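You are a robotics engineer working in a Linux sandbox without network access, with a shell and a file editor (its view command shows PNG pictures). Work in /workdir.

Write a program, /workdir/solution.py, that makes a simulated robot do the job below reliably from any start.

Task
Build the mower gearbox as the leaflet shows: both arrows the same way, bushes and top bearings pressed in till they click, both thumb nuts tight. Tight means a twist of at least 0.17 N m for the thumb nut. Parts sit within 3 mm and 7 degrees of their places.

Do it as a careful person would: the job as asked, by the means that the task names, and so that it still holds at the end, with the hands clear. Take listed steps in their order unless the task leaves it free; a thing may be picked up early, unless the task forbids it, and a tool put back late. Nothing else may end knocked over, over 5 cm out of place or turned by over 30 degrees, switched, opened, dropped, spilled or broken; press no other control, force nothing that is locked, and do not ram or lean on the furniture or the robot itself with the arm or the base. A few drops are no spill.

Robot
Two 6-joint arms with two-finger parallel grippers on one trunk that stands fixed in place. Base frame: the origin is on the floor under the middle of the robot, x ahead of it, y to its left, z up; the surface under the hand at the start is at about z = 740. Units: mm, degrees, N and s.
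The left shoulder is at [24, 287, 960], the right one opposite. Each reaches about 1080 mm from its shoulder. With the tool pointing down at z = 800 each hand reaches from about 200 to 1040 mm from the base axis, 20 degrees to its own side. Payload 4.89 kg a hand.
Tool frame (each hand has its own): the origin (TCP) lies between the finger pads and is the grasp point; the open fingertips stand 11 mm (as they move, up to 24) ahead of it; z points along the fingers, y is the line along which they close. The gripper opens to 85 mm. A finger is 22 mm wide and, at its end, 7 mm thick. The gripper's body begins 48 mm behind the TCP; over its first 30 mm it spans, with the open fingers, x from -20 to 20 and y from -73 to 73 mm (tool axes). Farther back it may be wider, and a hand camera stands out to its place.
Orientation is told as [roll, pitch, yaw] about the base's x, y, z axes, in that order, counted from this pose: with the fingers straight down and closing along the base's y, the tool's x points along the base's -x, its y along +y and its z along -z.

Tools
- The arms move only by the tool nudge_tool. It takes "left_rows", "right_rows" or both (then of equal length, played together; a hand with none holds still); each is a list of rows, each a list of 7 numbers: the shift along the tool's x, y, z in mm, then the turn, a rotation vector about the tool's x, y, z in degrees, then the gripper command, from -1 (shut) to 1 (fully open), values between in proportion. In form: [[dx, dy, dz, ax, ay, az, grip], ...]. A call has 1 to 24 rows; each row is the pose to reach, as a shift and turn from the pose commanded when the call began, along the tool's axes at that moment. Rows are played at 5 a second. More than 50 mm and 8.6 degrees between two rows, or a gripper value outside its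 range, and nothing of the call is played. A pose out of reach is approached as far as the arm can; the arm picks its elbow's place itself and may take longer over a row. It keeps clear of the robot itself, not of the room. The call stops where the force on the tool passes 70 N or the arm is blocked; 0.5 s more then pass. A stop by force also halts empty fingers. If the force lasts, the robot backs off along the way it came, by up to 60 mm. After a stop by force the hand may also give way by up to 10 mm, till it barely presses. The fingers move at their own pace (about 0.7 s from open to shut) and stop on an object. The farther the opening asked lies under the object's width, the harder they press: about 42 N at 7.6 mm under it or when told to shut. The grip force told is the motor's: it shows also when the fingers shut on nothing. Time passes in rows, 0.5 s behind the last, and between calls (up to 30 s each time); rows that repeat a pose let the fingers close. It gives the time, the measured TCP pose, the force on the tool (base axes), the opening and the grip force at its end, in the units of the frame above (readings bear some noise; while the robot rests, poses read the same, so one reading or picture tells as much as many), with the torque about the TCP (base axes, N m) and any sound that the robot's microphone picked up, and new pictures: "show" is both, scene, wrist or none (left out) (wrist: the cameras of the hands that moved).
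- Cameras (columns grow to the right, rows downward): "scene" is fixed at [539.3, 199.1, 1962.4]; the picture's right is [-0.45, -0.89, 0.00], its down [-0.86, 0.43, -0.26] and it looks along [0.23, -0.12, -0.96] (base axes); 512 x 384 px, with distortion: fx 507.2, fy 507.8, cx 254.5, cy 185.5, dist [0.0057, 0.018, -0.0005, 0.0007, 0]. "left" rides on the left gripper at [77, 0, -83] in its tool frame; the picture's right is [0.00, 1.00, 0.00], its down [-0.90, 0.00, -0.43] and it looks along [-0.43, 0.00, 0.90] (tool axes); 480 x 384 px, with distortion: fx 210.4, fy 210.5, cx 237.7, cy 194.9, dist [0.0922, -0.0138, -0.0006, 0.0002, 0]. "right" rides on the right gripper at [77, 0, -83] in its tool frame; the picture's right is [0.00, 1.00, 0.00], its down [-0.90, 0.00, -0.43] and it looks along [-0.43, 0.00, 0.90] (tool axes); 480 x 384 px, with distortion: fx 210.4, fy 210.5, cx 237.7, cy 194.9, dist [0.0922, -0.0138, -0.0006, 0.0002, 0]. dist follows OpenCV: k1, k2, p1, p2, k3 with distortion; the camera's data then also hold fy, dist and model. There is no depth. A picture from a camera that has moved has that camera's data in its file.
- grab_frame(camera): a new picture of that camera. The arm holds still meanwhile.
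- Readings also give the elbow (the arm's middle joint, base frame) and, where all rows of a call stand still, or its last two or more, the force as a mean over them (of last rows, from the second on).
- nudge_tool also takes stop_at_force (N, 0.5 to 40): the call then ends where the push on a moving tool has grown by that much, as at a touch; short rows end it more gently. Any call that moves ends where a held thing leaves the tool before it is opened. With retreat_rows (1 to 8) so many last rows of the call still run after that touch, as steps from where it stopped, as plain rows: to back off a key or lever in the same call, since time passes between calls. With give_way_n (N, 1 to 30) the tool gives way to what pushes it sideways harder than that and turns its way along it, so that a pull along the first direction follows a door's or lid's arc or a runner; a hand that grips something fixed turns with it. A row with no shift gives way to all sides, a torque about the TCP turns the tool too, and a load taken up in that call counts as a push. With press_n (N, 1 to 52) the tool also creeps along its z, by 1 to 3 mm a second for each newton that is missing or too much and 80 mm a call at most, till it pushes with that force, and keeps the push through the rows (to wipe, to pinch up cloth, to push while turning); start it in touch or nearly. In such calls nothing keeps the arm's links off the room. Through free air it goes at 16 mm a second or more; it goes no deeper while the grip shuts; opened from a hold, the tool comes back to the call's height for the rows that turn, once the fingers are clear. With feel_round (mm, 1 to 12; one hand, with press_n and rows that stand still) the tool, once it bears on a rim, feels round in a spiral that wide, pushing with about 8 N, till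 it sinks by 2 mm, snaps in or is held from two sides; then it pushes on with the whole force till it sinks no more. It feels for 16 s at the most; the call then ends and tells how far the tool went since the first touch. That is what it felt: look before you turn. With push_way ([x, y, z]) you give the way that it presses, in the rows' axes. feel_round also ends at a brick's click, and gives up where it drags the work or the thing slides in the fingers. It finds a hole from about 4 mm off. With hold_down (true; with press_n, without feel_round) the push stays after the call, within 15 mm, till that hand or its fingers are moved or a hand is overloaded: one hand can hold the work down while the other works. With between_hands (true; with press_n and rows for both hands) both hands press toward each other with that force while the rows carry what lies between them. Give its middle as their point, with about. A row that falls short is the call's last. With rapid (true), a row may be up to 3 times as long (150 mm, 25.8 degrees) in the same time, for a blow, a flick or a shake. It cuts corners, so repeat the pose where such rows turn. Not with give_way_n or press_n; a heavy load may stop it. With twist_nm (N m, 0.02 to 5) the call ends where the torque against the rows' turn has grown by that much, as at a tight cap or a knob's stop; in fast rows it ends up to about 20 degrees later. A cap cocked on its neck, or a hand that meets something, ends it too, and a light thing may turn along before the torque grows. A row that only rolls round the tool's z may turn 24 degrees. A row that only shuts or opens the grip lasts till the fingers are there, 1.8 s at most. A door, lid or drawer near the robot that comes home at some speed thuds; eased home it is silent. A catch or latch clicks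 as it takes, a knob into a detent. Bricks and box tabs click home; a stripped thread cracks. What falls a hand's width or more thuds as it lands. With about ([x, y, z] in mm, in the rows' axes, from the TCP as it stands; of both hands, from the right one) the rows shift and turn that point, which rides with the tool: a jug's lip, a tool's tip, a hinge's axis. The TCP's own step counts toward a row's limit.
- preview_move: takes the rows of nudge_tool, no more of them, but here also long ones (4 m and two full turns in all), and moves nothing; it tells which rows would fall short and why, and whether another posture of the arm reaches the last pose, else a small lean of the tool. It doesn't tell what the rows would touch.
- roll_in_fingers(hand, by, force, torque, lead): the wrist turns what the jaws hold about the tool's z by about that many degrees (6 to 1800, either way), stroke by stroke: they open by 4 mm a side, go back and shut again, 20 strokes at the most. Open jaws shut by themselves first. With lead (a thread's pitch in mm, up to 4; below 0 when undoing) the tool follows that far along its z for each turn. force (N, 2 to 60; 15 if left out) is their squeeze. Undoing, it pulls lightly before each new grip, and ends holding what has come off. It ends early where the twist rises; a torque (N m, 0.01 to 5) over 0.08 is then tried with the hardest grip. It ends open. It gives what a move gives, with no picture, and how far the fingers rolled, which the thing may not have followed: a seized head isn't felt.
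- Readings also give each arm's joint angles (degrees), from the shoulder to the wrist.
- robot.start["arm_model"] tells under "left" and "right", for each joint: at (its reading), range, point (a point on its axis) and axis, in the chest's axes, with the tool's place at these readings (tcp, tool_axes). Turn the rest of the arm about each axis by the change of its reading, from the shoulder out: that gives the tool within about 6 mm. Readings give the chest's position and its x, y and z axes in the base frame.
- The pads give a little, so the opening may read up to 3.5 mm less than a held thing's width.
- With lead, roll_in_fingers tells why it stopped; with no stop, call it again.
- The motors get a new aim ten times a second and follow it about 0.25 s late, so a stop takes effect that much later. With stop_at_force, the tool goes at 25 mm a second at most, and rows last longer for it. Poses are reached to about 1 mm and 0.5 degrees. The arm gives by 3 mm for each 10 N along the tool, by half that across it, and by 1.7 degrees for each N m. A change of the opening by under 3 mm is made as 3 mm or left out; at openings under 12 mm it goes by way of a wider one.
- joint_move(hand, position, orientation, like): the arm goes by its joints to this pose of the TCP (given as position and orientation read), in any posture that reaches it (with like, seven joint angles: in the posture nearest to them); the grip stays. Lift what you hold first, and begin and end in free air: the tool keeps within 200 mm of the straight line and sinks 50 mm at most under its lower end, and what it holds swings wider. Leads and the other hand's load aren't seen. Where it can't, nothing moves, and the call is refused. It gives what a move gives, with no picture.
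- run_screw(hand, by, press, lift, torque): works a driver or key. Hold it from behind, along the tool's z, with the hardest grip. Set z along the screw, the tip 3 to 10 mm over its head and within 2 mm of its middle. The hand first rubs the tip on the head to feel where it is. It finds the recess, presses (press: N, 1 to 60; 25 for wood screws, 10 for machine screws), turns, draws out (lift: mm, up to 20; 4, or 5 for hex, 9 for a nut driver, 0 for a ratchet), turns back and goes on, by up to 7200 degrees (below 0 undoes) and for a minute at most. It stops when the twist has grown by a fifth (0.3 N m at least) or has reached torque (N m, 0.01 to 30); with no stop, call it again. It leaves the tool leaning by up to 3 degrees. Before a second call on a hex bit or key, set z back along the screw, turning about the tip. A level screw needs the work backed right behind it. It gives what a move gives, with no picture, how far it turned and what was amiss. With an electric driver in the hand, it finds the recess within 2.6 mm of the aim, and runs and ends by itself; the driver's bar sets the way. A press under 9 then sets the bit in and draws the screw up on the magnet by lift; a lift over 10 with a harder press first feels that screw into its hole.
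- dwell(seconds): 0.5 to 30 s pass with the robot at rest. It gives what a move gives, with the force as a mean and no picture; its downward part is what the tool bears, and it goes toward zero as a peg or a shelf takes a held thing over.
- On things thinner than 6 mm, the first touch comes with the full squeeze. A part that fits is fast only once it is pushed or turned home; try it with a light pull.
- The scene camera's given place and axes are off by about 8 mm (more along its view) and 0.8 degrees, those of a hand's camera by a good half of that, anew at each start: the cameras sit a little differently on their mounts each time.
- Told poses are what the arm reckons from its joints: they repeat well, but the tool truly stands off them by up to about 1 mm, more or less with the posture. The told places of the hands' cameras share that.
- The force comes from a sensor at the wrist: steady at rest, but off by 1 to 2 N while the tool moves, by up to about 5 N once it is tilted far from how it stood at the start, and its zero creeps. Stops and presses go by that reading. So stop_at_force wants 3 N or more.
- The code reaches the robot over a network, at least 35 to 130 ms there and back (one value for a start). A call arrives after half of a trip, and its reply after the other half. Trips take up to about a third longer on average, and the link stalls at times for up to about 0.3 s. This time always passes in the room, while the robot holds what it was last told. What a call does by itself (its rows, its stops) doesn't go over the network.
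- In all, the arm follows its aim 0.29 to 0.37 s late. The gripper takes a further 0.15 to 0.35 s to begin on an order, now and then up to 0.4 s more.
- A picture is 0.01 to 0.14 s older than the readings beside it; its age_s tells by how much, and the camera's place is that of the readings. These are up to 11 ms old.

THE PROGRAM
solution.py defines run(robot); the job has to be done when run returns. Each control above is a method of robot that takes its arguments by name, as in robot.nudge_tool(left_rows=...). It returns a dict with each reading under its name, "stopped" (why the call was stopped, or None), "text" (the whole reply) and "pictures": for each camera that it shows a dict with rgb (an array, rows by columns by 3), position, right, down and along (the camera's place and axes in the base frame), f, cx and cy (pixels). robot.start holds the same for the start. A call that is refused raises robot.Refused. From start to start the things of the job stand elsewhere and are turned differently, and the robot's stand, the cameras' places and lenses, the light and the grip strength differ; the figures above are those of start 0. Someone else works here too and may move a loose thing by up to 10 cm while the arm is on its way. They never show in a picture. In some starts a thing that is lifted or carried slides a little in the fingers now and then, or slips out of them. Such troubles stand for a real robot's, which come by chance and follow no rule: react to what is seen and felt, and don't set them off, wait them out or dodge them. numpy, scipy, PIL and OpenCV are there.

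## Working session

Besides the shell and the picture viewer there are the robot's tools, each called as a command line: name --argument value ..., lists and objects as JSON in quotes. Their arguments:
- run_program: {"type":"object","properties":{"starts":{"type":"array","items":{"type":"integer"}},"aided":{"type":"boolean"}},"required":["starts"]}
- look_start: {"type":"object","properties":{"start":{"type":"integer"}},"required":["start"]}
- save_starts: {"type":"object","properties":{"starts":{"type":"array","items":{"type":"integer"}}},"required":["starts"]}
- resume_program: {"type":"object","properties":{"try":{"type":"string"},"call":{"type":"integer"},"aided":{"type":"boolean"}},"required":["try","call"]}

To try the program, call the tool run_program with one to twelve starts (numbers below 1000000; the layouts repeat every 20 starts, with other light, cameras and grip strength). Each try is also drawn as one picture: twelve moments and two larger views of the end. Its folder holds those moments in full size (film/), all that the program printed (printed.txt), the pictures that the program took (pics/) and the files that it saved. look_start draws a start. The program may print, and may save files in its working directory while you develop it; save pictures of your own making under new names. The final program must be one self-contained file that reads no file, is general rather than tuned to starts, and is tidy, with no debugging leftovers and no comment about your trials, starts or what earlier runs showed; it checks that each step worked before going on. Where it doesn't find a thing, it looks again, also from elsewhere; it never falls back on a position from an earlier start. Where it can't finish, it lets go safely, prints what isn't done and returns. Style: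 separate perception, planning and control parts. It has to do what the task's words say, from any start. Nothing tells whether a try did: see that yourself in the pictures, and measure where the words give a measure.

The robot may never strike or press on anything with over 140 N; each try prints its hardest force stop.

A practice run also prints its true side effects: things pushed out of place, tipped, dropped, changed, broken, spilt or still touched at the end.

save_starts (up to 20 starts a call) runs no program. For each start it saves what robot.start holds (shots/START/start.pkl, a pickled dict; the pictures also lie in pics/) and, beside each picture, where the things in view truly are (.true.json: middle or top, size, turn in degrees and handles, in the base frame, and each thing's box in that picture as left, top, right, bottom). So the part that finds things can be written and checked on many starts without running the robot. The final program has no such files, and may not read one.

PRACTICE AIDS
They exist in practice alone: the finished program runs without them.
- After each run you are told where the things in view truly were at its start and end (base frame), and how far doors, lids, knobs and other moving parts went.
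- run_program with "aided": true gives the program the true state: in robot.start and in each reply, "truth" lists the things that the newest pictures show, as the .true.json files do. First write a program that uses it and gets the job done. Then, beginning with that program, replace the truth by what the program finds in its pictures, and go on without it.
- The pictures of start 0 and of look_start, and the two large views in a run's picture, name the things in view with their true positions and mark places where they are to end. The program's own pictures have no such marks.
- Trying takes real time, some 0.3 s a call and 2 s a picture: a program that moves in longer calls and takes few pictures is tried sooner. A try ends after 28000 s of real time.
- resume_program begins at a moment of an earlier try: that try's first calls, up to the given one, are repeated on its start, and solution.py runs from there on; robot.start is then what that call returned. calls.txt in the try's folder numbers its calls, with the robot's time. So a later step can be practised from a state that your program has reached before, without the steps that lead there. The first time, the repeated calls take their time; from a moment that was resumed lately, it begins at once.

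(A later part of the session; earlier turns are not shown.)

```bash
cd /workdir; cat src/40_job.py
```

```text
# ----------------------------------------------------------------------------------------------
# The job
# ----------------------------------------------------------------------------------------------

MISREADINGS = (ValueError, IndexError, cv2.error)    # what a fit can end in when a picture shows too little


class Job:
    """The leaflet's steps, each tried again where it goes wrong."""

    def __init__(self, robot):
        self.scene = Scene()
        self.crew = Crew(robot, self.scene)
        self.arms = self.crew.arms
        self.scout = Scout(self.crew)
        self.unproven, self.second_looks, self.cover_home, self.pops_mended = set(), set(), None, 0

    def steps(self):
        def building_in(seats):
            return [(seat.kind.name, partial(self.build_in, seat)) for seat in seats]

        return ([('stock-taking', self.scout.take_stock), ('base', self.place_base)]
                + building_in(BUSH_SEATS + DOWEL_SEATS + SHAFT_SEATS + GEAR_SEATS) + [('cover', self.mount_cover)]
                + building_in(NUT_SEATS + BEARING_SEATS + [PULLEY_SEAT])
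                + [('check of the bearings', partial(self.reseat, BEARING_SEATS[1:] + [PULLEY_SEAT]))])

    def attempt(self, name, step):
        self.scene.felt.clear()
        self.scout.reference = None
        for _ in range(16):
            try:
                self.free_hands()
                self.scout.settle_doubts()
                return step()
            except (Setback, *MISREADINGS) as setback:
                print(f'{name}: {setback}')
        raise Unfinished('it went wrong too often')

    def free_hands(self):
        for arm in self.arms:
            if arm.hold and arm.hold.kind is COVER:
                cover, yaw = self.cover_home
                self.crew.set_down(arm, cover.point(BODY_MIDDLE), yaw)
                self.scene.cover = cover
            elif arm.hold:
                self.set_aside(arm, doubt=arm.hold.kind in RINGS)

    def set_aside(self, arm, banned=None, doubt=False):
        """Sets the part in the hand on a free spot. With doubt, or if it is laid down, it is looked at again before it is used."""
        hold = arm.hold
        takers = self.arms if banned else builders(self.arms, self.scene.base, 20) or self.arms
        place = plan_set_down(arm, self.scene, takers, banned) or plan_set_down(arm, self.scene, self.arms)
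        if place is None:
            raise Unfinished(f'there is no room to set the {hold.kind.name} down')
        self.crew.set_down(arm, *place)
        self.scene.loose.append(Part(hold.kind, *place, hold.lean))
        if doubt or hold.lean:
            self.scene.doubted.append(self.scene.loose[-1])

    def take(self, part, grasp):
        scene = self.scene
        if scene.misses(part) % 3 == 2:
            self.draw_out(part)
        if grasp.look:
            self.scout.confirm_part(part, grasp)
            if room_to_descend(grasp.arm.reach, grasp.hold, part.foot, grasp.yaw, scene.obstacles(part)) < 2:
                raise Setback(f'something stands in the way of the {part.kind.name}')
        try:
            self.crew.pick(grasp.arm, grasp.hold, part.foot, grasp.yaw)
        except Setback:
            scene.disprove(part)
            raise
        scene.loose.remove(part)
        scene.disproved.clear()
        scene.felt.clear()
        self.crew.lift(grasp.arm)

    def shift(self, part, banned=None):
        """Moves a part to a free place in good reach, and turns it towards upright if it has fallen over."""
        grasp = plan_shift(self.arms, part, self.scene.obstacles(part))
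        if grasp is None:
            return self.make_room(part)
        self.take(part, grasp)
        grasp.arm.hold = grasp.arm.hold.turned(grasp.turn)
        self.set_aside(grasp.arm, banned)

    def make_room(self, part):
        """Moves away a neighbour that keeps the fingers from a part, or else draws the part out."""
        scene = self.scene
        if scene.felt:
            return scene.felt.clear()
        near = [other for other in scene.loose if other is not part and apart(other.foot, part.foot) < 130 and not other.tilt]
        if near and plan_shift(self.arms, part, scene.obstacles(part, *near)):
            for other in sorted(near, key=lambda other: apart(other.foot, part.foot)):
                if grasp := plan_shift(self.arms, other, scene.obstacles(other)):
                    self.take(other, grasp)
                    return self.set_aside(grasp.arm, lambda spots, _: np.linalg.norm(spots - part.foot, axis=1) < 150)
        self.draw_out(part)

    def draw_out(self, part):
        self.scene.felt.clear()
        self.scene.disprove(part)
        if stroke := plan_stroke(self.arms, part, self.scene.obstacles(part)):
            part.foot = part.foot + self.crew.stroke(*stroke)
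        raise Setback(f'the {part.kind.name} could not be taken where it lay')

    def choose(self, seat):
        """A part for this seat and a grasp with which it can be put in. Parts are first moved or stood up where that is needed."""
        kind, scene = seat.kind, self.scene
        holds = [upright_hold(kind, tilt) for tilt in TILTS if kind in SHAFTS or abs(tilt) <= STEEPEST_MOUNT * (kind is not NUT)]
        for _ in range(6):
            if not any(part.kind is kind for part in scene.loose):
                scene.lose(kind, scene.base.place)
            self.scout.settle_doubts()
            parts = sorted((part for part in scene.loose if part.kind is kind), key=lambda part: not scene.astray(part))
            grasps = {part: plan_grasp(self.arms, part, holds, scene.obstacles(part), lambda arm, hold: plan_mount(arm.reach, scene, seat, hold, part))
                      for part in parts if not scene.astray(parts[0])}
            if grasp := cheapest(grasps.values()):
                return next(part for part in parts if grasps[part] is grasp), grasp
            self.shift(parts[0])
        raise Setback(f'the {kind.name} is not yet ready to be taken')

    def build_in(self, seat):
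        if nut := self.scene.on_thread(seat):
            self.scene.loose.remove(nut)
            self.scene.filled.append(seat)
            self.unproven.add(seat)
        if seat not in self.scene.filled:
            self.mount(seat)
        if seat.snaps:
            self.press_home(seat)
        elif seat.kind is NUT:
            self.check_nut(seat)
        elif seat in self.unproven and seat.kind.radius > PRESS_OPENING / 2:
            self.check_seated(seat)

    def mount(self, seat):
        part, grasp = self.choose(seat)
        arm, hold = grasp.arm, grasp.hold
        yaw, look = plan_mount(arm.reach, self.scene, seat, hold, part)
        self.scout.take_reference(arm, yaw)
        base = self.scout.measure(BASE, arm, look, hold.opening)
        self.take(part, grasp)
        self.crew.heard('snap')
        proven = self.crew.insert(arm, seat, base, yaw)
        self.scene.filled.append(seat)
        if seat.kind is NUT:
            proven = self.crew.screw_down(arm)
        self.unproven = self.unproven - {seat} if proven else self.unproven | {seat}
        self.crew.let_go(arm, hold.opening, hold.hover)

    def take_back(self, seat, reason):
        """Gives a part up as built in, so that it is looked for and put in anew."""
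        self.scene.filled.remove(seat)
        self.scene.lose(seat.kind, self.scene.in_seat(seat).foot)
        raise Setback(f'the {seat.kind.name} {reason}')

    def bear_on(self, seat):
        """Sets the fingers on a part that is built in. Gives the arm, and how far the part stands over its place."""
        plan = plan_press(sorted(self.arms, key=lambda arm: arm.parked), self.scene, seat)
        if plan is None:
            self.place_base()
            raise Setback(f'the {seat.kind.name} is out of reach')
        arm, yaw, look = plan
        if arm is not self.scout.measured_by:
            self.scout.measure(BASE, arm, look, 32)
        return arm, self.crew.bear_on(arm, self.scene.base.point(seat.along, 0, seat.height + seat.kind.height), yaw)

    def press_home(self, seat):
        arm, proud = self.bear_on(seat)
        snapped = -2 < proud < 7 and (self.crew.heard('snap') or self.crew.press(arm, (22, 32, 42, 50)))
        self.crew.withdraw(arm)
        if not snapped:
            self.doubt_seat(seat, 'did not click')

    def check_seated(self, seat):
        arm, proud = self.bear_on(seat)
        self.crew.withdraw(arm)
        if abs(proud) > 2:
            self.doubt_seat(seat, 'is not down in its place')

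    def doubt_seat(self, seat, reason):
        """Has the gearbox measured again; if that has been done for this part already, the part is taken out."""
        if seat in self.second_looks:
            self.second_looks.remove(seat)
            self.take_back(seat, reason)
        self.second_looks.add(seat)
        self.scout.measured_by = None
        raise Setback(f'the {seat.kind.name} {reason}')

    def check_nut(self, seat):
        """Feels whether a thumb nut is down on the cover, and turns it on if it is not or did not get tight."""
        arm, proud = self.bear_on(seat)
        self.crew.withdraw(arm)
        if proud < -2:
            self.doubt_seat(seat, 'is not on its stud')
        if proud > 2 or seat in self.unproven:
            hold = upright_hold(NUT, 0)
            self.crew.close_on(arm, hold, self.scene.in_seat(seat).foot + proud * UP, arm.pose.yaw)
            self.unproven = self.unproven - {seat} if self.crew.screw_down(arm) else self.unproven | {seat}
            self.crew.let_go(arm, hold.opening, hold.hover)
            if seat in self.unproven:
                self.doubt_seat(seat, 'does not get tight')
            raise Setback('a thumb nut needed more turns')

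    def reseat(self, seats):
        """If a bush or a bearing was heard to pop loose, presses on the topmost part of each shaft."""
        pops = self.crew.sounds.count('pop')
        for seat in seats if self.popped() else ():
            arm, proud = self.bear_on(seat)
            if -2 < proud < 5:
                self.crew.press(arm, (22, 32, 42))
            self.crew.withdraw(arm)
        self.pops_mended = pops
        if self.popped():
            raise Setback('something has popped loose again')

    def popped(self):
        return self.crew.sounds.count('pop') > self.pops_mended

    def bring_nearer(self, body, half, alongs, suits):
        """Slides the base or the cover to a place that suits, or clears the way for that."""
        scene, frame = self.scene, getattr(self.scene, body.name)
        rings = [part for part in scene.loose if part.kind in RINGS]
        studs = [frame.world(STUD_POINTS)] * (body is BASE)
        for shift, blocking in plan_slides(frame, half, suits, scene.obstacles(body, *rings), rings)[:40]:
            others = scene.obstacles(body, *blocking)

            def usable(arm, hold, foot, yaw):
                return all(room_to_descend(arm.reach, hold, foot + share * shift, yaw, others) >= 5 for share in np.linspace(1, 0.1, 10))

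            if grasp := plan_body_grasp(self.arms, body, frame, alongs, 40, np.concatenate([others] + studs), usable):
                break
        else:
            return
        for part in blocking:
            self.scout.settle_doubts()
            self.shift(part, lambda spots, radius: swept_gap(spots, frame, half, shift) < radius + 26)
        if not blocking:
            measured = self.scout.measure(body, grasp.arm, grasp.look, grasp.hold.opening)
            if apart(measured.place, frame.place) < 6:
                grasp.yaw += measured.yaw - frame.yaw
                setattr(scene, body.name, self.crew.slide(measured, grasp, shift))
                self.scout.measure(body, grasp.arm, grasp.look.moved(shift))

    def place_base(self):
        """Brings the base where both arms can work on it upright, or else one of them."""
        for wanted, _ in itertools.product((2, 1), range(6)):
            if len(builders(self.arms, self.scene.base, 22)) >= wanted:
                return
            self.bring_nearer(BASE, BASE_HALF, BODY_MIDDLE + np.arange(-54, 55, 18), lambda base: len(builders(self.arms, base, 30)) >= wanted)
        raise Unfinished('the base cannot be brought within reach')

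    def mount_cover(self):
        scene, crew = self.scene, self.crew

        def reaches_seat(arm, hold, cover, yaw):
            pose = hold.pose(scene.base.point(BODY_MIDDLE, 0, DECK_TOP), yaw + scene.base.yaw - cover.yaw)
            return arm.reach.holds(pose) and arm.reach.holds(pose.raised(96))

        def suits(cover):
            hold = upright_hold(COVER, 0)
            return any(arm.reach.holds(hold.pose(cover.point(BODY_MIDDLE, 0, 34), yaw), 30) and reaches_seat(arm, hold, cover, yaw)
                       for arm in self.arms for yaw in (cover.yaw, cover.yaw + 180))

        self.reseat(GEAR_SEATS[1:])
        if not scene.cover:
            self.scout.search_body(COVER)
        for _ in range(5):
            grasp = plan_body_grasp(self.arms, COVER, scene.cover, [BODY_MIDDLE], 16, scene.obstacles(COVER),
                                    lambda arm, hold, _, yaw: reaches_seat(arm, hold, scene.cover, yaw))
            if grasp:
                break
            self.bring_nearer(COVER, COVER_HALF, BODY_MIDDLE + np.arange(-72, 73, 18), suits)
        else:
            raise Unfinished('the cover cannot be brought within reach')
        arm, hold, turn = grasp.arm, grasp.hold, grasp.yaw - scene.cover.yaw
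        look = plan_look(arm.reach, scene.base.point(BODY_MIDDLE, 0, DECK_TOP), scene.base.yaw + turn, hold.tilt,
                         (215, 240, 270), hold.opening, scene.obstacles(), slants=(0, 8, 16, 24))
        on_base = apart(scene.cover.place, scene.base.place) < 6
        base = scene.base if on_base or not look else self.scout.measure(BASE, arm, look[1], hold.opening)
        cover = self.scout.measure(COVER, arm, grasp.look, hold.opening)
        crew.pick(arm, hold, cover.point(BODY_MIDDLE), cover.yaw + turn)
        scene.cover, self.cover_home = None, (cover, cover.yaw + turn)
        crew.lift(arm)
        if not crew.insert(arm, COVER_SEAT, base, base.yaw + turn) or self.popped():
            arm.rise(96, 6)
            raise Setback('the cover does not go right down, or a bush has popped loose under it')
        scene.covered = True
        crew.let_go(arm, hold.opening, 30)

    def finish(self):
        """Sets down whatever is still held and takes the hands clear."""
        for action in [self.free_hands] * 2 + [partial(self.crew.park, arm) for arm in self.arms]:
            try:
                action()
            except (Setback, Unfinished) as trouble:
                print(f'clearing up: {trouble}')


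def run(robot):
    job = Job(robot)
    steps = job.steps()
    try:
        while steps:
            job.attempt(*steps[0])
            del steps[0]
        print('The gearbox is built.')
    except Exception as reason:
        print(f'Stopped: {reason}. Not done: {", ".join(name for name, _ in steps)}.')
    job.finish()
```

```bash
cd /workdir; cat src/30_arm.py src/32_crew.py src/38_scout.py
```

```text
# ----------------------------------------------------------------------------------------------
# Control: one arm
# ----------------------------------------------------------------------------------------------

class Setback(Exception):
    """A step went wrong in a way that another attempt may mend."""


class Unfinished(Exception):
    """The job cannot go on."""


class Arm:
    """Moves one arm. It keeps track of the pose last commanded, from which the robot counts each call's rows."""

    def __init__(self, robot, side, sounds):
        self.robot, self.side, self.sounds = robot, side, sounds
        self.outward = 1 if side == 'left' else -1
        self.reach = Reach(robot.start['arm_model'][side], np.array(robot.start['chest position']))
        self.camera = Camera()
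        self.opening, self.hold, self.parked = FULL_OPENING, None, False
        self.read(robot.start)
        self.aim_where_it_is()

    def read(self, reply):
        self.stopped = reply.get('stopped') or ''
        self.position = np.array(reply[f'{self.side}_position'], float)
        self.axes = Rotation.from_euler('xyz', reply[f'{self.side}_orientation'], degrees=True).as_matrix() @ TOOL_DOWN
        self.force = np.array(reply[f'{self.side}_wrist_force'], float)
        self.width = reply[f'{self.side}_grip_width']
        self.sounds += [word for line in re.findall(r'heard: (.*)', reply.get('text', '')) for word in re.findall(r'\w+', line)]

    def call(self, control, **arguments):
        self.parked = False
        try:
            self.read(getattr(self.robot, control)(**arguments))
        except self.robot.Refused as refusal:
            raise Setback(f'the robot refused a move: {refusal}') from None

    def aim_where_it_is(self):
        self.aim, self.arrivals = (self.position, self.axes), 1

    def refine_aim(self, pose):
        """Averages out what is left of the doubt about the commanded pose since the last stop."""
        self.arrivals = min(self.arrivals + 1, 8)
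        turn = Rotation.from_matrix(self.axes @ pose.axes.T).as_rotvec() / self.arrivals
        self.aim = pose.position + (self.position - pose.position) / self.arrivals, Rotation.from_rotvec(turn).as_matrix() @ pose.axes

    @property
    def pose(self):
        place, axes = self.aim
        yaw = np.degrees(np.arctan2(-axes[0, 1], axes[1, 1]))
        return self.reach.unwound(Pose(place, yaw, np.degrees(np.arctan2(axes[:, 2] @ heading(yaw), -axes[2, 2]))))

    @property
    def held_foot(self):
        return self.position + self.axes @ self.hold.middle - self.hold.kind.depth(self.hold.lean) * UP

    @property
    def tips_z(self):
        return self.position[2] - fingertip_lead(self.width)

    def row(self, pose):
        place, axes = self.aim
        turn = Rotation.from_matrix(axes.T @ pose.axes).as_rotvec(degrees=True)
        return [float(value) for value in (*axes.T @ (pose.position - place), *turn, 2 * self.opening / FULL_OPENING - 1)]

    def follow(self, poses, **options):
        """Plays the poses as rows and tells whether the last was reached."""
        for first in range(0, len(poses), 24):
            chunk = poses[first:first + 24]
            self.call('nudge_tool', **{f'{self.side}_rows': [self.row(pose) for pose in chunk]}, **options)
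            halted = self.stopped and 'hold nothing' not in self.stopped
            if halted or 'press_n' in options or np.linalg.norm(self.position - chunk[-1].position) > 4:
                self.aim_where_it_is()
                return False
            self.refine_aim(chunk[-1])
        return True

    def move(self, goal, step=25.0, **options):
        """Goes straight to a pose. A push that ends on the way counts as a lost load, so the move is taken up again."""
        for _ in range(3):
            arrived = self.follow(line(self.pose, self.reach.unwound(goal), step), **options)
            if arrived or 'left the tool' not in self.stopped:
                break
        return arrived

    def rise(self, height, step=15.0, **options):
        return self.move(self.reach.nearest(self.pose.raised(height)), step, **options)

    def set_opening(self, opening):
        self.opening = float(np.clip(opening, 0, FULL_OPENING))
        self.follow([self.pose] * 2)

    def look(self):
        picture = self.robot.grab_frame(camera=self.side)['pictures'][self.side]
        return View(picture, self.camera, self.position, self.axes, self.width)


# ----------------------------------------------------------------------------------------------
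# Control: handling things
# ----------------------------------------------------------------------------------------------

TOUCH = 4.0
PRESS_OPENING = 13.5
NUT_TORQUE = 0.26


def descent(start, end, careful, fast=4.5):
    """Falling heights from start to end, close together round the careful ones."""
    heights = [max(start, end + 0.1)]
    while heights[-1] > end:
        ahead = min((heights[-1] - height for height in careful if heights[-1] > height - 3), default=99)
        heights.append(max(heights[-1] - np.clip(ahead - 2, 1.0, fast), end))
    return heights[1:]


class Crew:
    """Both arms among the things on the bench. One works while the other stands aside."""

    def __init__(self, robot, scene):
        self.scene, self.sounds = scene, []
        self.arms = [Arm(robot, side, self.sounds) for side in ('left', 'right')]

    def heard(self, sound):
        """Whether the microphone has picked up this sound since it was last asked for."""
        count = len(self.sounds)
        self.sounds[:] = [each for each in self.sounds if each != sound]
        return len(self.sounds) < count

    def travel(self, arm, goal, opening=None):
        opening = arm.opening if opening is None or arm.hold else opening
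        for _ in range(3):
            plan, load = (plan_carry, arm.hold) if arm.hold else (plan_route, [arm.opening, opening])
            legs = plan(arm.reach, arm.pose, goal, load, self.scene.obstacles())
            if legs is None:
                raise Setback(f'the {arm.side} arm finds no clear way')
            up, across, down = (leg + leg[-1:] for leg in legs)
            if opening != arm.opening:
                if not arm.follow(up, rapid=True):
                    continue
                arm.opening, up = opening, []
            arrived = arm.follow(up + across + down, rapid=True)
            self.check_hold(arm)
            if arrived:
                return
        raise Setback(f'the {arm.side} arm is held up on its way')

    def park(self, arm):
        if not arm.parked:
            self.travel(arm, Pose(np.array([560.0, 520.0 * arm.outward, 1000.0])))
            arm.parked = True

    def go(self, arm, goal, opening=None):
        for other in self.arms:
            if other is not arm:
                self.park(other)
        self.travel(arm, goal, opening)

    def look_from(self, arm, pose, opening=None):
        self.go(arm, pose, opening)
        return arm.look()

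    def check_hold(self, arm):
        hold = arm.hold
        if hold and 'left the tool' in arm.stopped:
            arm.follow([arm.pose] * 4)
        if hold and abs(arm.width - hold.width) > 3.5:
            self.scene.lose(hold.kind, arm.held_foot, arm.pose.yaw)
            self.let_go(arm, hold.opening, 20)
            raise Setback(f'the {hold.kind.name} has slipped out of the fingers')

    def close_on(self, arm, hold, foot, yaw):
        """Comes down round a thing and shuts the fingers on it. For a very low grip, the fingertips first feel for the floor."""
        pose = hold.pose(foot, yaw)
        self.go(arm, pose.raised(hold.hover), hold.opening)
        if abs(arm.width - hold.opening) > 3:
            arm.set_opening(hold.opening)
        growth = (fingertip_lead(hold.width) - fingertip_lead(hold.opening)) * heading(hold.tilt)[0]
        floor = -hold.tips - growth
        end, careful = (floor - 2.5, [floor]) if hold.tips < 2.5 else (0.0, [])
        if not arm.follow([pose.raised(height) for height in descent(hold.hover, end, careful, 3.5)], stop_at_force=4.5):
            if arm.position[2] - pose.position[2] > max(careful, default=0.0) + 2.8:
                tips = [arm.position + arm.axes @ [0, side * (arm.width / 2 + 4), fingertip_lead(arm.width)] for side in (-1, 1)]
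                self.scene.felt[:] = tips
                arm.move(pose.raised(hold.hover), 15)
                raise Setback('the fingers met something on their way down')
            arm.move(pose.at_height(arm.position[2] + growth + 0.7))
        arm.set_opening(0)
        if not -hold.slack < arm.width - hold.width < 2.5:
            self.let_go(arm, hold.opening, hold.hover)
            raise Setback(f'the fingers did not find the {hold.kind.name}')

    def pick(self, arm, hold, foot, yaw):
        self.close_on(arm, hold, foot, yaw)
        middle = arm.axes.T @ (foot + hold.kind.depth(hold.lean) * UP - arm.position)
        arm.hold = replace(hold, width=arm.width, middle=middle * [1, 0, 1])

    def lift(self, arm):
        hold, start = arm.hold, arm.pose
        lifted = arm.rise(34, 6, stop_at_force=20)
        self.check_hold(arm)
        if not lifted and arm.position[2] < start.position[2] + 25:
            arm.move(start, 4, stop_at_force=TOUCH)
            self.scene.lose(hold.kind, arm.held_foot, arm.pose.yaw)
            self.let_go(arm, hold.opening, hold.hover)
            raise Setback(f'the {hold.kind.name} is caught on something')

    def let_go(self, arm, opening, rise):
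        arm.hold = None
        arm.set_opening(opening)
        arm.rise(rise)

    def lower(self, arm, place, yaw, end, careful):
        """Lowers the load over a place till it touches or its foot is at the height end. Gives the height reached."""
        start = arm.held_foot[2] - place[2]
        poses = [arm.hold.pose(place + height * UP, yaw) for height in descent(start, end, careful)]
        if not arm.follow(poses, stop_at_force=TOUCH + (arm.hold.kind is COVER)):
            self.check_hold(arm)
            arm.move(arm.hold.pose(np.r_[place[:2], arm.held_foot[2] + 0.3], yaw))
        self.check_hold(arm)
        return arm.held_foot[2] - place[2]

    def set_down(self, arm, spot, yaw):
        hold = arm.hold
        self.go(arm, hold.pose(spot + 34 * UP, yaw))
        landing = max(-hold.tips, 0)
        height = self.lower(arm, spot, yaw, landing - 3.5, [landing])
        if height > landing + 6 + 6 * len(self.scene.felt):
            self.scene.felt.append(spot + height * UP)
            arm.rise(20)
            raise Setback(f'something is in the way where the {hold.kind.name} was to stand')
        self.let_go(arm, hold.opening, hold.hover)

    def coax(self, arm):
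        """Pushes lightly on a part that sticks in a mouth. If it bears on the rim instead, it feels its way in."""
        start = arm.position[2]
        arm.follow([arm.pose] * 8, press_n=8, push_way=[float(value) for value in -arm.axes[2]])
        self.check_hold(arm)
        if arm.position[2] > start - 3:
            arm.follow([arm.pose] * 2, press_n=8, feel_round=4, push_way=[float(value) for value in -arm.axes[2]])
            self.check_hold(arm)

    def insert(self, arm, seat, base, yaw):
        """Lowers the part in the hand into its seat. Tells whether it was felt to arrive, rather than just to be well in."""
        hold, place = arm.hold, base.point(seat.along)
        rest = THREAD_START if seat.kind is NUT else seat.height + 1.5 * seat.snaps
        gates = seat.entries + (seat.teeth,) * bool(seat.teeth)
        over = hold.pose(place + (gates[0] + 10) * UP, yaw)
        self.go(arm, over)
        free, turned, easings, coaxings = arm.force, yaw, 3, 2
        swings = [8, -8, 16, -16, 4, -4, 12, -12]
        while (height := self.lower(arm, place, turned, rest - 4.5, (*gates, rest, rest - 2))) > rest + 2.3:
            push = (arm.force - free) * [1, 1, 0]
            if np.linalg.norm(push) > 1.6 and easings:
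                place, easings = place + 0.2 * push, easings - 1
            elif height < gates[-1] - 5:
                return False
            elif height < seat.teeth + 4 and swings:
                arm.move(hold.pose(place + (height + 1.5) * UP, turned))
                turned = yaw + swings.pop(0)
                arm.move(hold.pose(place + (height + 1.5) * UP, turned))
            elif coaxings and height > seat.teeth + 4:
                self.coax(arm)
                place, coaxings = np.r_[arm.held_foot[:2], place[2]], coaxings - 1
            else:
                break
        if height > rest + 2.3 or (height < rest - 3.8 and arm.force[2] < free[2] + 2):
            arm.move(arm.pose.at_height(over.position[2]), 5)
            self.check_hold(arm)
            if seat.kind is NUT and height < rest:
                arm.hold = replace(hold, lean=180.0)
                raise Setback('the thumb nut does not catch the thread this way up')
            raise Setback(f'the {seat.kind.name} does not go into its place')
        return True

    def bear_on(self, arm, top, yaw):
        """Sets the nearly shut fingers on a part's top, a shaft between them. Gives how far over top they touch."""
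        def tips_at(height):
            return Pose(top + (height + fingertip_lead(PRESS_OPENING)) * UP, yaw)

        self.go(arm, tips_at(36), 32)
        if arm.move(tips_at(14), 6, stop_at_force=TOUCH):
            arm.set_opening(PRESS_OPENING)
            arm.follow([tips_at(height) for height in descent(14, -3.5, [1], 2.5)], stop_at_force=TOUCH)
        return arm.tips_z - top[2]

    def press(self, arm, forces):
        """Pushes down harder step by step till something snaps in. Tells whether it did."""
        for force in forces:
            arm.follow([arm.pose] * 6, press_n=force)
            if self.heard('snap'):
                return True
        return False

    def withdraw(self, arm):
        arm.rise(4)
        arm.set_opening(32)
        arm.rise(32)

    def screw_down(self, arm):
        """Turns the nut between the fingers down its stud. Tells whether it got tight."""
        arm.hold = None
        for _ in range(5):
            arm.call('roll_in_fingers', hand=arm.side, by=1800, force=15, torque=NUT_TORQUE, lead=THREAD_PITCH)
            arm.aim_where_it_is()
            arm.opening = arm.width
            if 'twist' in arm.stopped or arm.tips_z < BENCH_Z + NUT_SEATS[0].height + 1:
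                break
        return 'rose to the torque' in arm.stopped

    def stroke(self, arm, start, shift):
        """Draws the shut fingers along from a pose, or from where they touch over it. Gives the shift that was made."""
        self.go(arm, start.raised(STROKE_HOVER), 0)
        arm.move(start, 3.5, stop_at_force=TOUCH)
        arm.move(arm.pose.moved(shift), 5, stop_at_force=6)
        shift = (arm.position - start.position) * [1, 1, 0]
        arm.rise(STROKE_HOVER)
        return shift

    def slide(self, frame, grasp, shift):
        """Draws the base or the cover over the bench. Gives the frame where it should be then."""
        arm, hold = grasp.arm, grasp.hold
        self.close_on(arm, hold, frame.point(grasp.along), grasp.yaw)
        start = arm.pose
        arm.follow(line(start, start.moved(shift), 5), stop_at_force=18)
        shift = (arm.position - start.position) * [1, 1, 0]
        self.let_go(arm, hold.opening, 30)
        return frame.moved(shift)


# ----------------------------------------------------------------------------------------------
# Control: looking
# ----------------------------------------------------------------------------------------------

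SURVEY_SHIFTS = ((0, 0), (40, -80), (-35, 60))


class Scout:
    """Looks for things with the hands' cameras and keeps the scene up to date."""

    def __init__(self, crew):
        self.crew, self.scene, self.arms = crew, crew.scene, crew.arms
        self.shifts, self.measured_by, self.reference = itertools.cycle(SURVEY_SHIFTS), None, None

    def survey(self):
        """Pictures of the whole bench, from other places each time."""
        shift, views = next(self.shifts), []
        for arm in self.arms[::-1]:
            own = [self.crew.look_from(arm, pose, FULL_OPENING) for pose in survey_poses(arm, shift)]
            if not arm.camera.wood.any():
                learn_wood(own)
            views += own
        return views

    def views_round(self, point):
        return [self.crew.look_from(arm, pose, FULL_OPENING) for arm, pose in plan_overviews(self.arms, point, self.scene.obstacles())]

    def close_ups(self, guess):
        looks = plan_overviews(self.arms, guess.middle, self.scene.obstacles(), close=True)
        return [self.crew.look_from(arm, pose, FULL_OPENING) for arm, pose in looks]

    def widening_looks(self, place):
        """Sets of pictures: first of a place, then of the whole bench."""
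        for look in (partial(self.views_round, place + 20 * UP), self.survey) * 2:
            if views := look():
                yield views

    def take_stock(self):
        """Finds the base, learns the cameras' mounts on it, and then finds everything else."""
        scene, views = self.scene, self.survey()
        base = find_body(views, base_outline, greyness, 12, BASE_HALF, (-12.0, -6.0, 0.0, 6.0, 12.0))
        if base is None:
            raise Setback('the base is not in sight')
        for arm in self.arms:
            own = [self.crew.look_from(arm, pose) for pose in calibration_poses(arm, np.r_[base.point(BODY_MIDDLE)[:2], BENCH_Z + DECK_TOP])]
            base = calibrate(own, base)
            if base is None:
                raise Setback(f'the {arm.side} camera gives no steady place for the base')
            views += own
        for view in views:
            view.mount(view.camera.error)
        scene.base, scene.leaflet = base, find_leaflet(views, base)
        self.add_missing(views)
        for _ in range(2):
            if scene.missing() or not scene.cover or not scene.rack:
                self.add_missing(self.survey())

    def add_missing(self, views):
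        scene = self.scene
        scene.cover = scene.cover or find_body(views, cover_outline, redness, COVER_SHOULDER, COVER_HALF)
        if not scene.rack and (rack := find_rack(views)):
            scene.rack = rack
            scene.loose += [Part(seat.kind, rack.point(x, 0, RACK_FLOOR)) for x, seat in zip(RACK_HOLES, SHAFT_SEATS)]
        scene.add_missing(find_rings(views))

    def confirm_part(self, part, grasp):
        """Measures a standing part from close by, and takes in what has changed round it."""
        view = self.crew.look_from(grasp.arm, grasp.look, grasp.hold.opening)
        foot = locate_part(view, part.kind, part.foot, 8)
        if foot is None:
            self.scene.doubted.append(part)
            raise Setback(f'the {part.kind.name} is not where it was')
        part.foot = foot
        self.scene.note_moved(find_rings([view]))

    def measure(self, body, arm, pose, opening=None):
        """Measures the base or the cover with this arm's camera."""
        scene, view = self.scene, self.crew.look_from(arm, pose, opening)
        frame = track_body(view, *((scene.gearbox_outline, scene.base) if body is BASE else (cover_outline, scene.cover)))
        if frame is None:
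            scene.doubted.append(body)
            raise Setback(f'the {body.name} is not where it was')
        setattr(scene, body.name, frame)
        if body is BASE:
            self.measured_by = arm
        return frame

    def take_reference(self, arm, yaw):
        """Takes a picture of the whole gearbox, against which a part that falls on it will show."""
        pose = arm.reach.nearest(sighting(self.scene.base.point(BODY_MIDDLE, 0, DECK_TOP), 300, yaw, 0, 14))
        look = partial(self.crew.look_from, arm, pose, FULL_OPENING)
        self.reference = look(), look

    def change(self):
        if self.reference:
            before, look_again = self.reference
            return Change(before, look_again())
        return None

    def settle_doubts(self):
        """Finds again whatever has been missed or dropped."""
        doubted = self.scene.doubted
        while doubted:
            thing = doubted[0]
            search = self.search_part if isinstance(thing, Part) else self.search_body
            search(thing)
            doubted[:] = [other for other in doubted if other is not thing]

    def search_body(self, body):
        scene = self.scene
        if body is COVER:
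            signs = cover_outline, redness, COVER_SHOULDER, COVER_HALF, (0.0, 9.0, 18.0)
        elif scene.covered:
            signs = scene.gearbox_outline, redness, DECK_TOP + COVER_SHOULDER, COVER_HALF
        else:
            signs = scene.gearbox_outline, greyness, 12, BASE_HALF
        last = getattr(scene, body.name) or scene.base
        for views in self.widening_looks(last.place):
            if frame := find_body(views, *signs):
                raised = frame.place[2] > BENCH_Z + 4
                setattr(scene, body.name, frame if raised else Frame(np.r_[frame.place[:2], BENCH_Z], frame.yaw))
                self.measured_by = None
                return
        raise Unfinished(f'the {body.name} cannot be found')

    def search_part(self, part):
        """Finds a part that may have moved or fallen over, and how it lies. The longer it takes, the less sure a sighting need be."""
        scene, change, found = self.scene, self.change(), []
        for sure, views in zip((1.05, 0.85, 0.75, 0.65), self.widening_looks(part.foot)):
            if part.kind in SHAFTS and scene.rack:
                scene.move_rack(track_rack(views, scene.rack) or scene.rack)
            ground = scene.ground(part, change)
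            guesses = [guess.part for guess in find_strays(views, part.kind, part.foot, ground)]
            scene.suspected = guesses[:4] + ground.perches * (part.kind in SHAFTS)
            for guess in [guess for guess in guesses if not any(alike(guess, each.part) for each in found)][:2]:
                close = self.close_ups(guess)
                found.append(examine(close if len(close) > 1 else close + views, guess, ground))
                if found[-1].score > 1.05:
                    break
            best = max(found, key=lambda sighting: sighting.score, default=None)
            if best and best.score > sure:
                part.settle_as(best.part)
                scene.suspected = []
                return
        scene.loose.remove(part)
        raise Unfinished(f'the {part.kind.name} cannot be found')
```

```bash
cd /workdir; cat src/20_reach.py src/24_plans.py
```

```text
# ----------------------------------------------------------------------------------------------
# Planning: reach and room
# ----------------------------------------------------------------------------------------------

EYE_IN_TOOL = np.array([77.0, 0.0, -83.0])
FULL_OPENING, PAD_HALF, PAD_LENGTH = 85.0, 11.0, 34.0
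WRIST_RADIUS = 55.0


class Reach:
    """What one arm reaches in its working posture, from the lengths of its links."""

    def __init__(self, model, chest):
        point, axis = np.array(model['point']) + chest, np.array(model['axis'])
        self.shoulder = point[0]
        self.upper = np.linalg.norm(np.cross(point[3] - point[1], axis[1]))
        self.fore = np.linalg.norm(np.cross(point[4] - point[3], axis[1]))
        self.offset = (point[6] - point[0]) @ axis[1]
        self.link = abs((point[6] - point[5]) @ axis[5])
        self.hand = abs((np.array(model['tcp']) + chest - point[5]) @ axis[6])

    def azimuth(self, point):
        """The heading of the arm when its last joint is over a point."""
        out = point - self.shoulder
        return np.degrees(np.arctan2(out[1], out[0]) - np.arcsin(np.clip(self.offset / np.hypot(out[0], out[1]), -1, 1)))

    def wrist(self, pose):
        """The places of the wrist's three joints, from the hand to the forearm's end."""
        last = pose.position - self.hand * pose.axes[:, 2]
        across = heading(self.azimuth(last) + 90)
        link = np.cross(pose.axes[:, 2], across)
        middle = last - self.link * link / np.linalg.norm(link)
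        return np.array([last, middle, middle - self.offset * across])

    def solve(self, pose):
        """The elbow's bend and the wrist's roll."""
        last, middle, first = self.wrist(pose)
        span, link = first - self.shoulder, last - middle
        bend = (span @ span - self.upper ** 2 - self.fore ** 2) / (2 * self.upper * self.fore)
        return np.degrees([np.arccos(np.clip(bend, -1, 1)), np.arctan2(-pose.axes[:, 1] @ link, -pose.axes[:, 0] @ link)])

    def holds(self, pose, bend=20.0):
        elbow, roll = self.solve(pose)
        return bend <= elbow <= 135 and abs(roll) <= 168

    def unwound(self, pose):
        """The same pose, with its yaw counted as the wrist has to roll."""
        azimuth = self.azimuth(pose.position - self.hand * pose.axes[:, 2])
        return replace(pose, yaw=azimuth + wrap(pose.yaw - azimuth))

    def nearest(self, pose, bend=16.0):
        """The pose, drawn towards the shoulder till the arm reaches it."""
        inward = (self.shoulder - pose.position) * [1, 1, 0]
        step = 3 * inward / np.linalg.norm(inward)
        for _ in range(150):
            if self.solve(pose)[0] >= bend:
                break
            pose = pose.moved(step)
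        return pose


def eye_at(place, yaw, tilt):
    """The tool pose that brings the camera to a place."""
    turned = Pose(np.array(place, float), yaw, tilt)
    return turned.moved(-turned.axes @ EYE_IN_TOOL)


def sighting(target, distance, yaw, tilt, slant=20.0):
    """The tool pose whose camera sees a target from so far, along a ray that slants so much from the fingers."""
    ray = Pose(target, yaw, tilt).axes @ [-np.sin(np.radians(slant)), 0, np.cos(np.radians(slant))]
    return eye_at(target - distance * ray, yaw, tilt)


# ----------------------------------------------------------------------------------------------
# Planning: routes, looks, grasps and places
# ----------------------------------------------------------------------------------------------

TILTS = (0, -10, -19, -28, -36, -44)
STEEPEST_MOUNT = 20
LEAST_TILT, MOST_TILT = -52, 38
STROKE_HOVER = 50


def plan_route(reach, start, goal, openings, obstacles):
    """The lowest clear way up, across and down for an empty hand. Gives the three legs as lists of poses, or None."""
    goal, routes = reach.unwound(goal), []
    for height in max(start.position[2], goal.position[2]) + np.arange(0, 240, 12):
        corners = [start, start.at_height(height), goal.at_height(height), goal]
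        legs = [[reach.nearest(pose) for pose in line(a, b, step, 19)] for a, b, step in zip(corners, corners[1:], (40, 65, 35))]
        poses = [start] + sum(legs, [])
        aside = [pose for a, b in zip(poses, poses[1:]) for pose in line(a, b, 12, 7)
                 if all(apart(pose.position, end.position) + abs(pose.yaw - end.yaw) + abs(pose.tilt - end.tilt) > 3 for end in (start, goal))]
        routes.append((room(reach, aside, openings, obstacles, least=6), legs))
        if routes[-1][0] >= 14:
            break
    gap, legs = max(routes, key=lambda route: route[0])
    return legs if gap >= 6 else None


def plan_carry(reach, start, goal, hold, obstacles):
    """Like plan_route, for a loaded hand. The way is slow and keeps low, so that a part that slips out stays on the bench."""
    goal, levels = reach.unwound(goal), min(start.position[2], goal.position[2]) + np.arange(0, 300, 10)
    track = [start] + line(start, goal.at_height(start.position[2]), 18, 10)
    needed = np.array([next((z for z in levels if room(reach, [reach.nearest(pose.at_height(z))], hold.width, obstacles, hold, floor=BENCH_Z + 18) >= 14), np.nan)
                       for pose in track])
    needed[[0, -1]] = np.maximum(needed[[0, -1]], [start.position[2], goal.position[2]])
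    if np.isnan(needed).any():
        return None
    steps = np.abs(np.subtract.outer(*2 * [np.arange(len(track))]))
    across = [pose.at_height(z) for pose, z in zip(track, (needed - 22 * np.maximum(steps - 1, 0)).max(1))]
    return [[reach.nearest(pose) for pose in leg] for leg in (line(start, across[0], 20), across[1:], line(across[-1], goal, 20))]


def plan_look(reach, target, yaw, tilt, distances, opening, obstacles, slants=(-6, 0, 9, 18), free_sight=False):
    """A pose so turned whose camera sees the target as squarely and nearly as may be. Gives its cost and the pose."""
    options = sorted((abs(slant + tilt) + 0.2 * (distance - distances[0]), distance, slant) for distance in distances for slant in slants)
    higher = obstacles[obstacles[:, 2] > target[2] + 8] - target
    higher = higher[np.hypot(higher[:, 0], higher[:, 1]) > 14]
    for cost, distance, slant in options:
        pose = sighting(target, distance, yaw, tilt, slant)
        if reach.holds(pose) and room(reach, [pose], opening, obstacles) >= 14:
            way = (pose.position + pose.axes @ EYE_IN_TOOL - target) / distance
            if not free_sight or np.linalg.norm(np.cross(higher, way), axis=1).min(initial=99) > 12:
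                return cost, pose
    return None


def plan_overviews(arms, target, obstacles, close=False):
    """Arms and poses for pictures round a point, the best one first and the others from other sides."""
    distances, slants = ((150, 175, 200), (25, 34)) if close else ((220, 260), (18, 30))
    options = []
    for arm, turn, tilt in itertools.product(arms, np.arange(-160, 161, 20), (0, -15, -30, -44)):
        look = plan_look(arm.reach, target, arm.reach.azimuth(target) + turn, tilt, distances, FULL_OPENING, obstacles, slants=slants, free_sight=close)
        if look and look[1].position[2] > BENCH_Z + 55:
            eye = look[1].position + look[1].axes @ EYE_IN_TOOL
            distance = np.linalg.norm(eye - target)
            options.append((0.3 * abs(tilt) + 0.2 * distance + 25 * arm.parked, arm, look[1], (eye - target) / distance))
    chosen = []
    while options and len(chosen) < 3:
        def cost(option):
            return option[0] - 120 * min([0.65] + [np.linalg.norm(option[3] - other[3]) for other in chosen])

        chosen.append(options.pop(int(np.argmin([cost(option) for option in options]))))
    return [(arm, pose) for _, arm, pose, _ in sorted(chosen, key=lambda option: (option[1].parked, option[1].reach.unwound(option[2]).yaw))]


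@dataclass
class Grasp:
    """A way to take a thing: with which arm, how, and from where to look at it first."""
    cost: float
    arm: object
    hold: Hold
    yaw: float
    look: Pose = None
    along: float = BODY_MIDDLE    # where the base or the cover is taken
    turn: float = 0.0             # how far a fallen part is then turned towards upright


def cheapest(grasps):
    return min(filter(None, grasps), key=lambda grasp: grasp.cost, default=None)


def effort(arm, yaw, gap):
    return 4 * max(14 - gap, 0) + 0.04 * abs(yaw - arm.pose.yaw) + 10 * arm.parked


def plan_grasp(arms, part, holds, obstacles, usable=lambda arm, hold: True):
    """The best grasp of a standing part, with the first of the holds that its place allows."""
    top = part.foot + part.kind.height * UP
    for hold in holds:
        grasps = []
        for arm in arms:
            yaws = arm.reach.azimuth(part.foot) + np.arange(-165, 166, 15)
            gaps = [(yaw, gap) for yaw in yaws if (gap := room_to_descend(arm.reach, hold, part.foot, yaw, obstacles)) >= 4]
            for yaw, gap in gaps if gaps and usable(arm, hold) else []:
                look = (plan_look(arm.reach, top, yaw, hold.tilt, (135, 160, 190), hold.opening, obstacles, free_sight=True)
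                        or plan_look(arm.reach, top, yaw, hold.tilt, (220,), hold.opening, obstacles))
                if look:
                    grasps.append(Grasp(abs(hold.tilt) + look[0] + effort(arm, yaw, gap), arm, hold, yaw, look[1]))
        if grasps:
            return cheapest(grasps)
    return None


def square_grasps(part, turning):
    """The holds across a fallen part's axis, each with the tool's yaw, the turn towards upright that it allows, and a cost."""
    kind = part.kind
    ways = [(part.yaw, part.tilt), (part.yaw + 180, -part.tilt)]
    if kind.alike_both_ways and kind is not NUT:
        ways += [(part.yaw + 180, 180 - part.tilt), (part.yaw, part.tilt - 180)]
    if part.tilt == 180:
        ways = itertools.product(np.arange(0, 360, 20), (180, -180))
    for yaw, lean in ways:
        turn = float(np.clip(lean, -90, 90)) * turning
        alongs = (0, 15, 28) if kind in SHAFTS and abs(lean) < 93 else (0,)
        for tilt in np.unique(np.linspace(LEAST_TILT + max(turn, 0), MOST_TILT + min(turn, 0), 7).round()):
            hold = turning_hold(kind, tilt, round(lean, 1), round(turn, 1))
            for along in alongs if hold else ():
                yield hold.slid(along), yaw, turn, 0.5 * (abs(tilt) + abs(tilt - turn) + abs(lean - turn) + along)


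def rough_grasps(part):
    """The holds that are not square to a fallen part's axis: the fingers push it straight as they shut."""
    kind = part.kind
    for askew, tilt in itertools.product(np.arange(7.5, 360, 7.5), TILTS):
        cos, sin, _ = np.abs(heading(askew))
        width = 2 * kind.radius * (cos if kind in RINGS else 1 / max(cos, 0.1)) + min(kind.height, 30) * sin
        if width < 72 and (kind in RINGS or sin < 0.6):
            hold = Hold(kind, width, np.array([np.clip(tilt / 3, -9, 9), 0, 0]), tilt, part.tilt, width - 8)
            yield replace(hold, middle=hold.middle + Pose(UP, 0.0, tilt).axes[2] * (hold.tips - 1.8)), part.yaw + askew, 0.0, abs(tilt) + 60 * sin


def best_with_room(arms, part, options, obstacles, plays=(8.0, 4.0)):
    grasps = []
    for (hold, yaw, turn, cost), arm in itertools.product(options, arms):
        for play in plays:
            gap = room_to_descend(arm.reach, replace(hold, play=play), part.foot, yaw, obstacles)
            if gap >= 3:
                grasps.append(Grasp(cost + effort(arm, yaw, gap) + 8 * (8 - play), arm, replace(hold, play=play), yaw, turn=turn))
                break
    return cheapest(grasps)


def plan_turn(arms, part, obstacles):
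    """A grasp of a fallen part with which it can be turned towards upright, or at least be carried to a better place."""
    options = square_grasps(part, True), square_grasps(part, False), rough_grasps(part)
    return next(filter(None, (best_with_room(arms, part, each, obstacles) for each in options)), None)


def plan_shift(arms, part, obstacles):
    """A grasp with which a part, however it lies, can be carried to a better place."""
    kind = part.kind
    if part.tilt:
        return plan_turn(arms, part, obstacles)
    heights = (3.5,) * (kind in RINGS and not kind.cores) + (kind.grip_height,)
    return plan_grasp(arms, part, [upright_hold(kind, tilt, height) for tilt in TILTS for height in heights], obstacles)


def ways_out(part, obstacles):
    """The level shifts along which a part is free to go, each with a cost that is low where it ends in the open and in good reach."""
    points = part_points(part)
    walls, things = cKDTree(obstacles[obstacles[:, 2] > part.foot[2] + 1]), cKDTree(obstacles[:, :2])
    for way, length in itertools.product(np.arange(0, 360, 15), (25, 45, 70)):
        shift = length * heading(way)
        gaps = [walls.query(points + share * shift)[0].min() for share in np.linspace(0, 1, length // 4)]
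        if min(gaps) > min(gaps[0], 4) - 1:
            x, y, _ = part.foot + shift
            open_by = min(things.query((points + shift)[:, :2])[0].min(), 25)
            on_top = things.query((x, y))[0] < 5
            yield 0.3 * abs(x - 800) + 0.3 * max(abs(y) - 450, 0) + 30 * on_top - 2 * open_by, way, shift


def plan_stroke(arms, part, obstacles):
    """A stroke of the shut fingers, behind a part or else on it, that draws it out into the open.

    Gives the arm, the pose where the stroke begins and its shift, or None.
    """
    own, top = part_points(part), part.kind.top(part.tilt)
    holds = [(0, 2.5, np.arange(8, 80, 3)), (10, top - 5, np.arange(8, 80, 3)), (40, top - 2, [0])]
    options = [(cost + hold[0] + 0.5 * abs(tilt), way + turn, tilt, shift, *hold[1:]) for cost, way, shift in ways_out(part, obstacles)
               for turn in (0, 90, 180, 270) for tilt in (0, -20, -35, -48) for hold in holds]
    for (_, yaw, tilt, shift, height, backs), arm in itertools.product(sorted(options, key=lambda option: option[0]), arms):
        tips = Pose(part.foot + (height + PAD_HALF * abs(heading(tilt)[1])) * UP, yaw, tilt)
        starts = (tips.moved(-fingertip_lead(0) * tips.axes[:, 2] - back * shift / np.linalg.norm(shift)) for back in backs)
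        start = next((start for start in itertools.takewhile(arm.reach.holds, starts) if len(backs) == 1 or room(arm.reach, [start], 0, own, floor=0) >= 4), None)
        if start:
            shift = shift * (1 + 6 / np.linalg.norm(shift))
            poses = [start] + line(start, start.moved(shift), 8) + [end.raised(rise) for end in (start, start.moved(shift)) for rise in (15, 30, STROKE_HOVER)]
            higher = obstacles[obstacles[:, 2] > part.foot[2] + 1]
            if all(map(arm.reach.holds, poses)) and room(arm.reach, poses, 0, higher, least=3, floor=0) >= 3:
                return arm, start, shift
    return None


def plan_mount(reach, scene, seat, hold, part):
    """The tool's yaw for putting a part into its seat, and the pose from which to measure the gearbox first."""
    base, options = scene.base, []
    obstacles, others, foot = scene.obstacles(), scene.obstacles(part), base.point(seat.along, 0, seat.height)
    on_axis = np.linalg.norm((others - foot)[:, :2], axis=1) < 5.5
    thinned = np.where(on_axis[:, None], others * UP + foot * [1, 1, 0], others) - 3 * UP
    target = base.point(0.6 * seat.along, 0, DECK_TOP + scene.covered * COVER_TOP)
    for turn in np.arange(0, 360, 15):
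        yaw, askew = base.yaw + turn, abs((turn + 90) % 180 - 90)
        swings = (0, -16, 16) if seat.teeth else (0,)
        if all(reach.holds(hold.pose(foot + rise * UP, yaw + swing)) for swing in swings for rise in (0, seat.entries[0] - seat.height + 10)):
            gap = room_to_descend(reach, hold, foot, yaw, thinned)
            look = gap >= 4 and plan_look(reach, target, yaw, hold.tilt, (185, 210, 235, 260, 290), hold.opening, obstacles, (0, 8, 16))
            if look:
                options.append((0.3 * askew + look[0] + 4 * max(12 - gap, 0), yaw, look[1]))
    return min(options, key=lambda option: option[0])[1:] if options else None


def plan_press(arms, scene, seat):
    """The first of the arms that can press on a part upright, its yaw, and a pose from which to measure the gearbox."""
    base, obstacles = scene.base, scene.obstacles()
    over = base.point(seat.along, 0, seat.height + seat.kind.height + 60)
    for arm in arms:
        poses = [arm.reach.unwound(Pose(over, base.yaw + turn)) for turn in (0, 180)]
        for pose in sorted(poses, key=lambda pose: abs(pose.yaw - arm.pose.yaw)):
            if arm.reach.holds(pose, 18):
                target = base.point(0.6 * seat.along, 0, DECK_TOP + scene.covered * COVER_TOP)
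                look = plan_look(arm.reach, target, pose.yaw, 0, (185, 210, 240, 270), 32, obstacles, slants=(0, 8, 16, 24))
                if look:
                    return arm, pose.yaw, look[1]
    return None


def plan_set_down(arm, scene, takers, banned=None):
    """A free spot for the part in the hand, where one of the takers reaches it well. Gives the spot and the tool's yaw."""
    obstacles, hold = scene.obstacles(), replace(arm.hold, play=8.0)

    def can_be_turned_up(spot, yaw):
        laid = Part(hold.kind, spot, yaw, hold.lean)
        return not hold.lean or all(best_with_room(takers, laid, square_grasps(replace(laid, yaw=yaw + off), True), obstacles, (12.0,)) for off in (0, -15, 15))

    spots = np.array([(x, y, BENCH_Z) for x in np.arange(BENCH_FRONT + 50, 900, 12) for y in np.arange(-570, 571, 12)])
    gaps = cKDTree(obstacles[:, :2]).query(spots[:, :2])[0] - hold.kind.radius
    tall = cKDTree(obstacles[obstacles[:, 2] > BENCH_Z + 40, :2]).query(spots[:, :2])[0]
    allowed = ~banned(spots, hold.kind.radius) if banned else True
    may_fall = hold.lean != 0 or hold.kind in SHAFTS
    for spacing in (60, 45, 26) if may_fall else (26,):
        free = allowed & (gaps > spacing) & (tall > spacing + 45) & (spots[:, 0] > BENCH_FRONT + 2 * spacing - 10)
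        for spot in sorted(spots[free], key=lambda spot: apart(spot, arm.position) + 1.5 * max(BENCH_FRONT + 120 - spot[0], 0)):
            if any(taker.reach.solve(Pose(spot + 120 * UP))[0] >= 32 + 20 * may_fall for taker in takers):
                for yaw in sorted(arm.reach.azimuth(spot) + np.arange(-160, 161, 20), key=lambda yaw: abs(yaw - arm.pose.yaw)):
                    if room_to_descend(arm.reach, hold, spot, yaw, obstacles) >= 7 and can_be_turned_up(spot, yaw):
                        return spot, yaw
    return None


def swept_gap(points, frame, half, shift):
    """How near a sliding body comes to each point."""
    return np.min([beside(points - t * shift, frame, half) for t in np.linspace(0, 1, 2 + int(np.linalg.norm(shift) / 12))], 0)


def plan_slides(frame, half, suits, fixed, movable):
    """Shifts that bring the base or the cover to a place that suits, the easiest first, each with the parts in its way."""
    fixed = fixed[beside(fixed, frame, half) < 330]
    fixed = fixed[np.unique(np.round(fixed[:, :2] / 5), axis=0, return_index=True)[1]]
    feet, radii = np.array([part.foot for part in movable]).reshape(-1, 3), np.array([part.kind.radius for part in movable])
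    fixed_gap, loose_gap = np.minimum(beside(fixed, frame, half) - 2, 12), np.minimum(beside(feet, frame, half) - radii - 1, 12)
    slides = []
    for shift in level_grid(260, 10):
        moved = frame.moved(shift)
        front = min(moved.point(BODY_MIDDLE + x, y)[0] for x in (-half[0], half[0]) for y in (-half[1], half[1]))
        if front > BENCH_FRONT + 10 and (beside(fixed, moved, half) > 22).all() and suits(moved):
            if (swept_gap(fixed, frame, half, shift) >= fixed_gap).all():
                blocking = (swept_gap(feet, frame, half, shift) - radii < loose_gap) | (beside(feet, moved, half) - radii < 16)
                slides.append((100 * blocking.sum() + np.linalg.norm(shift), shift, list(itertools.compress(movable, blocking))))
    return [slide[1:] for slide in sorted(slides, key=lambda slide: slide[0])]


def builders(arms, base, bend):
    """The arms that reach both studs with the tool upright."""
    poses = [Pose(base.point(along, 0, STUD_TOP + 45)) for along in STUDS]
    return [arm for arm in arms if all(arm.reach.solve(pose)[0] >= bend for pose in poses)]


def plan_body_grasp(arms, body, frame, alongs, steepest, obstacles, usable):
    """The best grasp across the base or the cover, at one of these places along it."""
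    top = frame.point(BODY_MIDDLE, 0, body.height)
    for tilt in (tilt for tilt in (0, -8, 8, -16, 16, -24, -32, -40) if abs(tilt) <= steepest):
        hold, grasps = upright_hold(body, tilt), []
        for arm, along, yaw in itertools.product(arms, alongs, (frame.yaw, frame.yaw + 180)):
            gap = room_to_descend(arm.reach, hold, frame.point(along), yaw, obstacles)
            if gap >= 5 and usable(arm, hold, frame.point(along), yaw):
                look = plan_look(arm.reach, top, yaw, tilt, (200, 230, 260), hold.opening, obstacles, slants=(-4, 4, 12, 20))
                grasps.append(Grasp((look[0] if look else 40) + 0.3 * abs(along - BODY_MIDDLE) + 3 * max(12 - gap, 0), arm, hold, yaw, look and look[1], along))
        for grasp in sorted(grasps, key=lambda grasp: grasp.cost):
            looks = [grasp.look] if grasp.look else [pose for _, pose in plan_overviews([grasp.arm], top, obstacles)]
            if looks:
                return replace(grasp, look=looks[0])
    return None


def survey_poses(arm, shift):
    """Three rows of poses from which a hand's camera sees its half of the bench."""
    ys = np.array((590, 410, 230, 50) if arm.outward > 0 else (-560, -390, -220, -60)) + shift[1]

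    def facing_out(x, y, z, tilt):
        return eye_at([x + shift[0], y, z], arm.reach.azimuth(np.array([x - 40.0, y, 900])) + 160 * arm.outward, tilt)

    poses = [eye_at([685 + shift[0], y, 990], 0, -10) for y in ys]
    poses += [facing_out(810, y, 990, -12) for y in ys[::-1]] + [facing_out(930, y, 1015, -28) for y in ys]
    return [arm.reach.nearest(pose, 20) for pose in poses]


def calibration_poses(arm, target):
    """Poses that show the base from all round, so that the camera's mount can be told from the base's place."""
    poses = []
    for roll, side in ((155, -1), (155, 1), (80, 1), (80, -1), (0, -1), (0, 1), (-80, 1), (-80, -1), (-155, -1), (-155, 1)):
        yaw = arm.reach.azimuth(target) + arm.outward * roll
        pose = sighting(target, 230, yaw, -20 if abs(roll) > 100 else 0, 22).moved(70 * side * heading(yaw + 90))
        poses.append(arm.reach.nearest(pose.at_height(max(pose.position[2], 884)), 22))
    return poses
```

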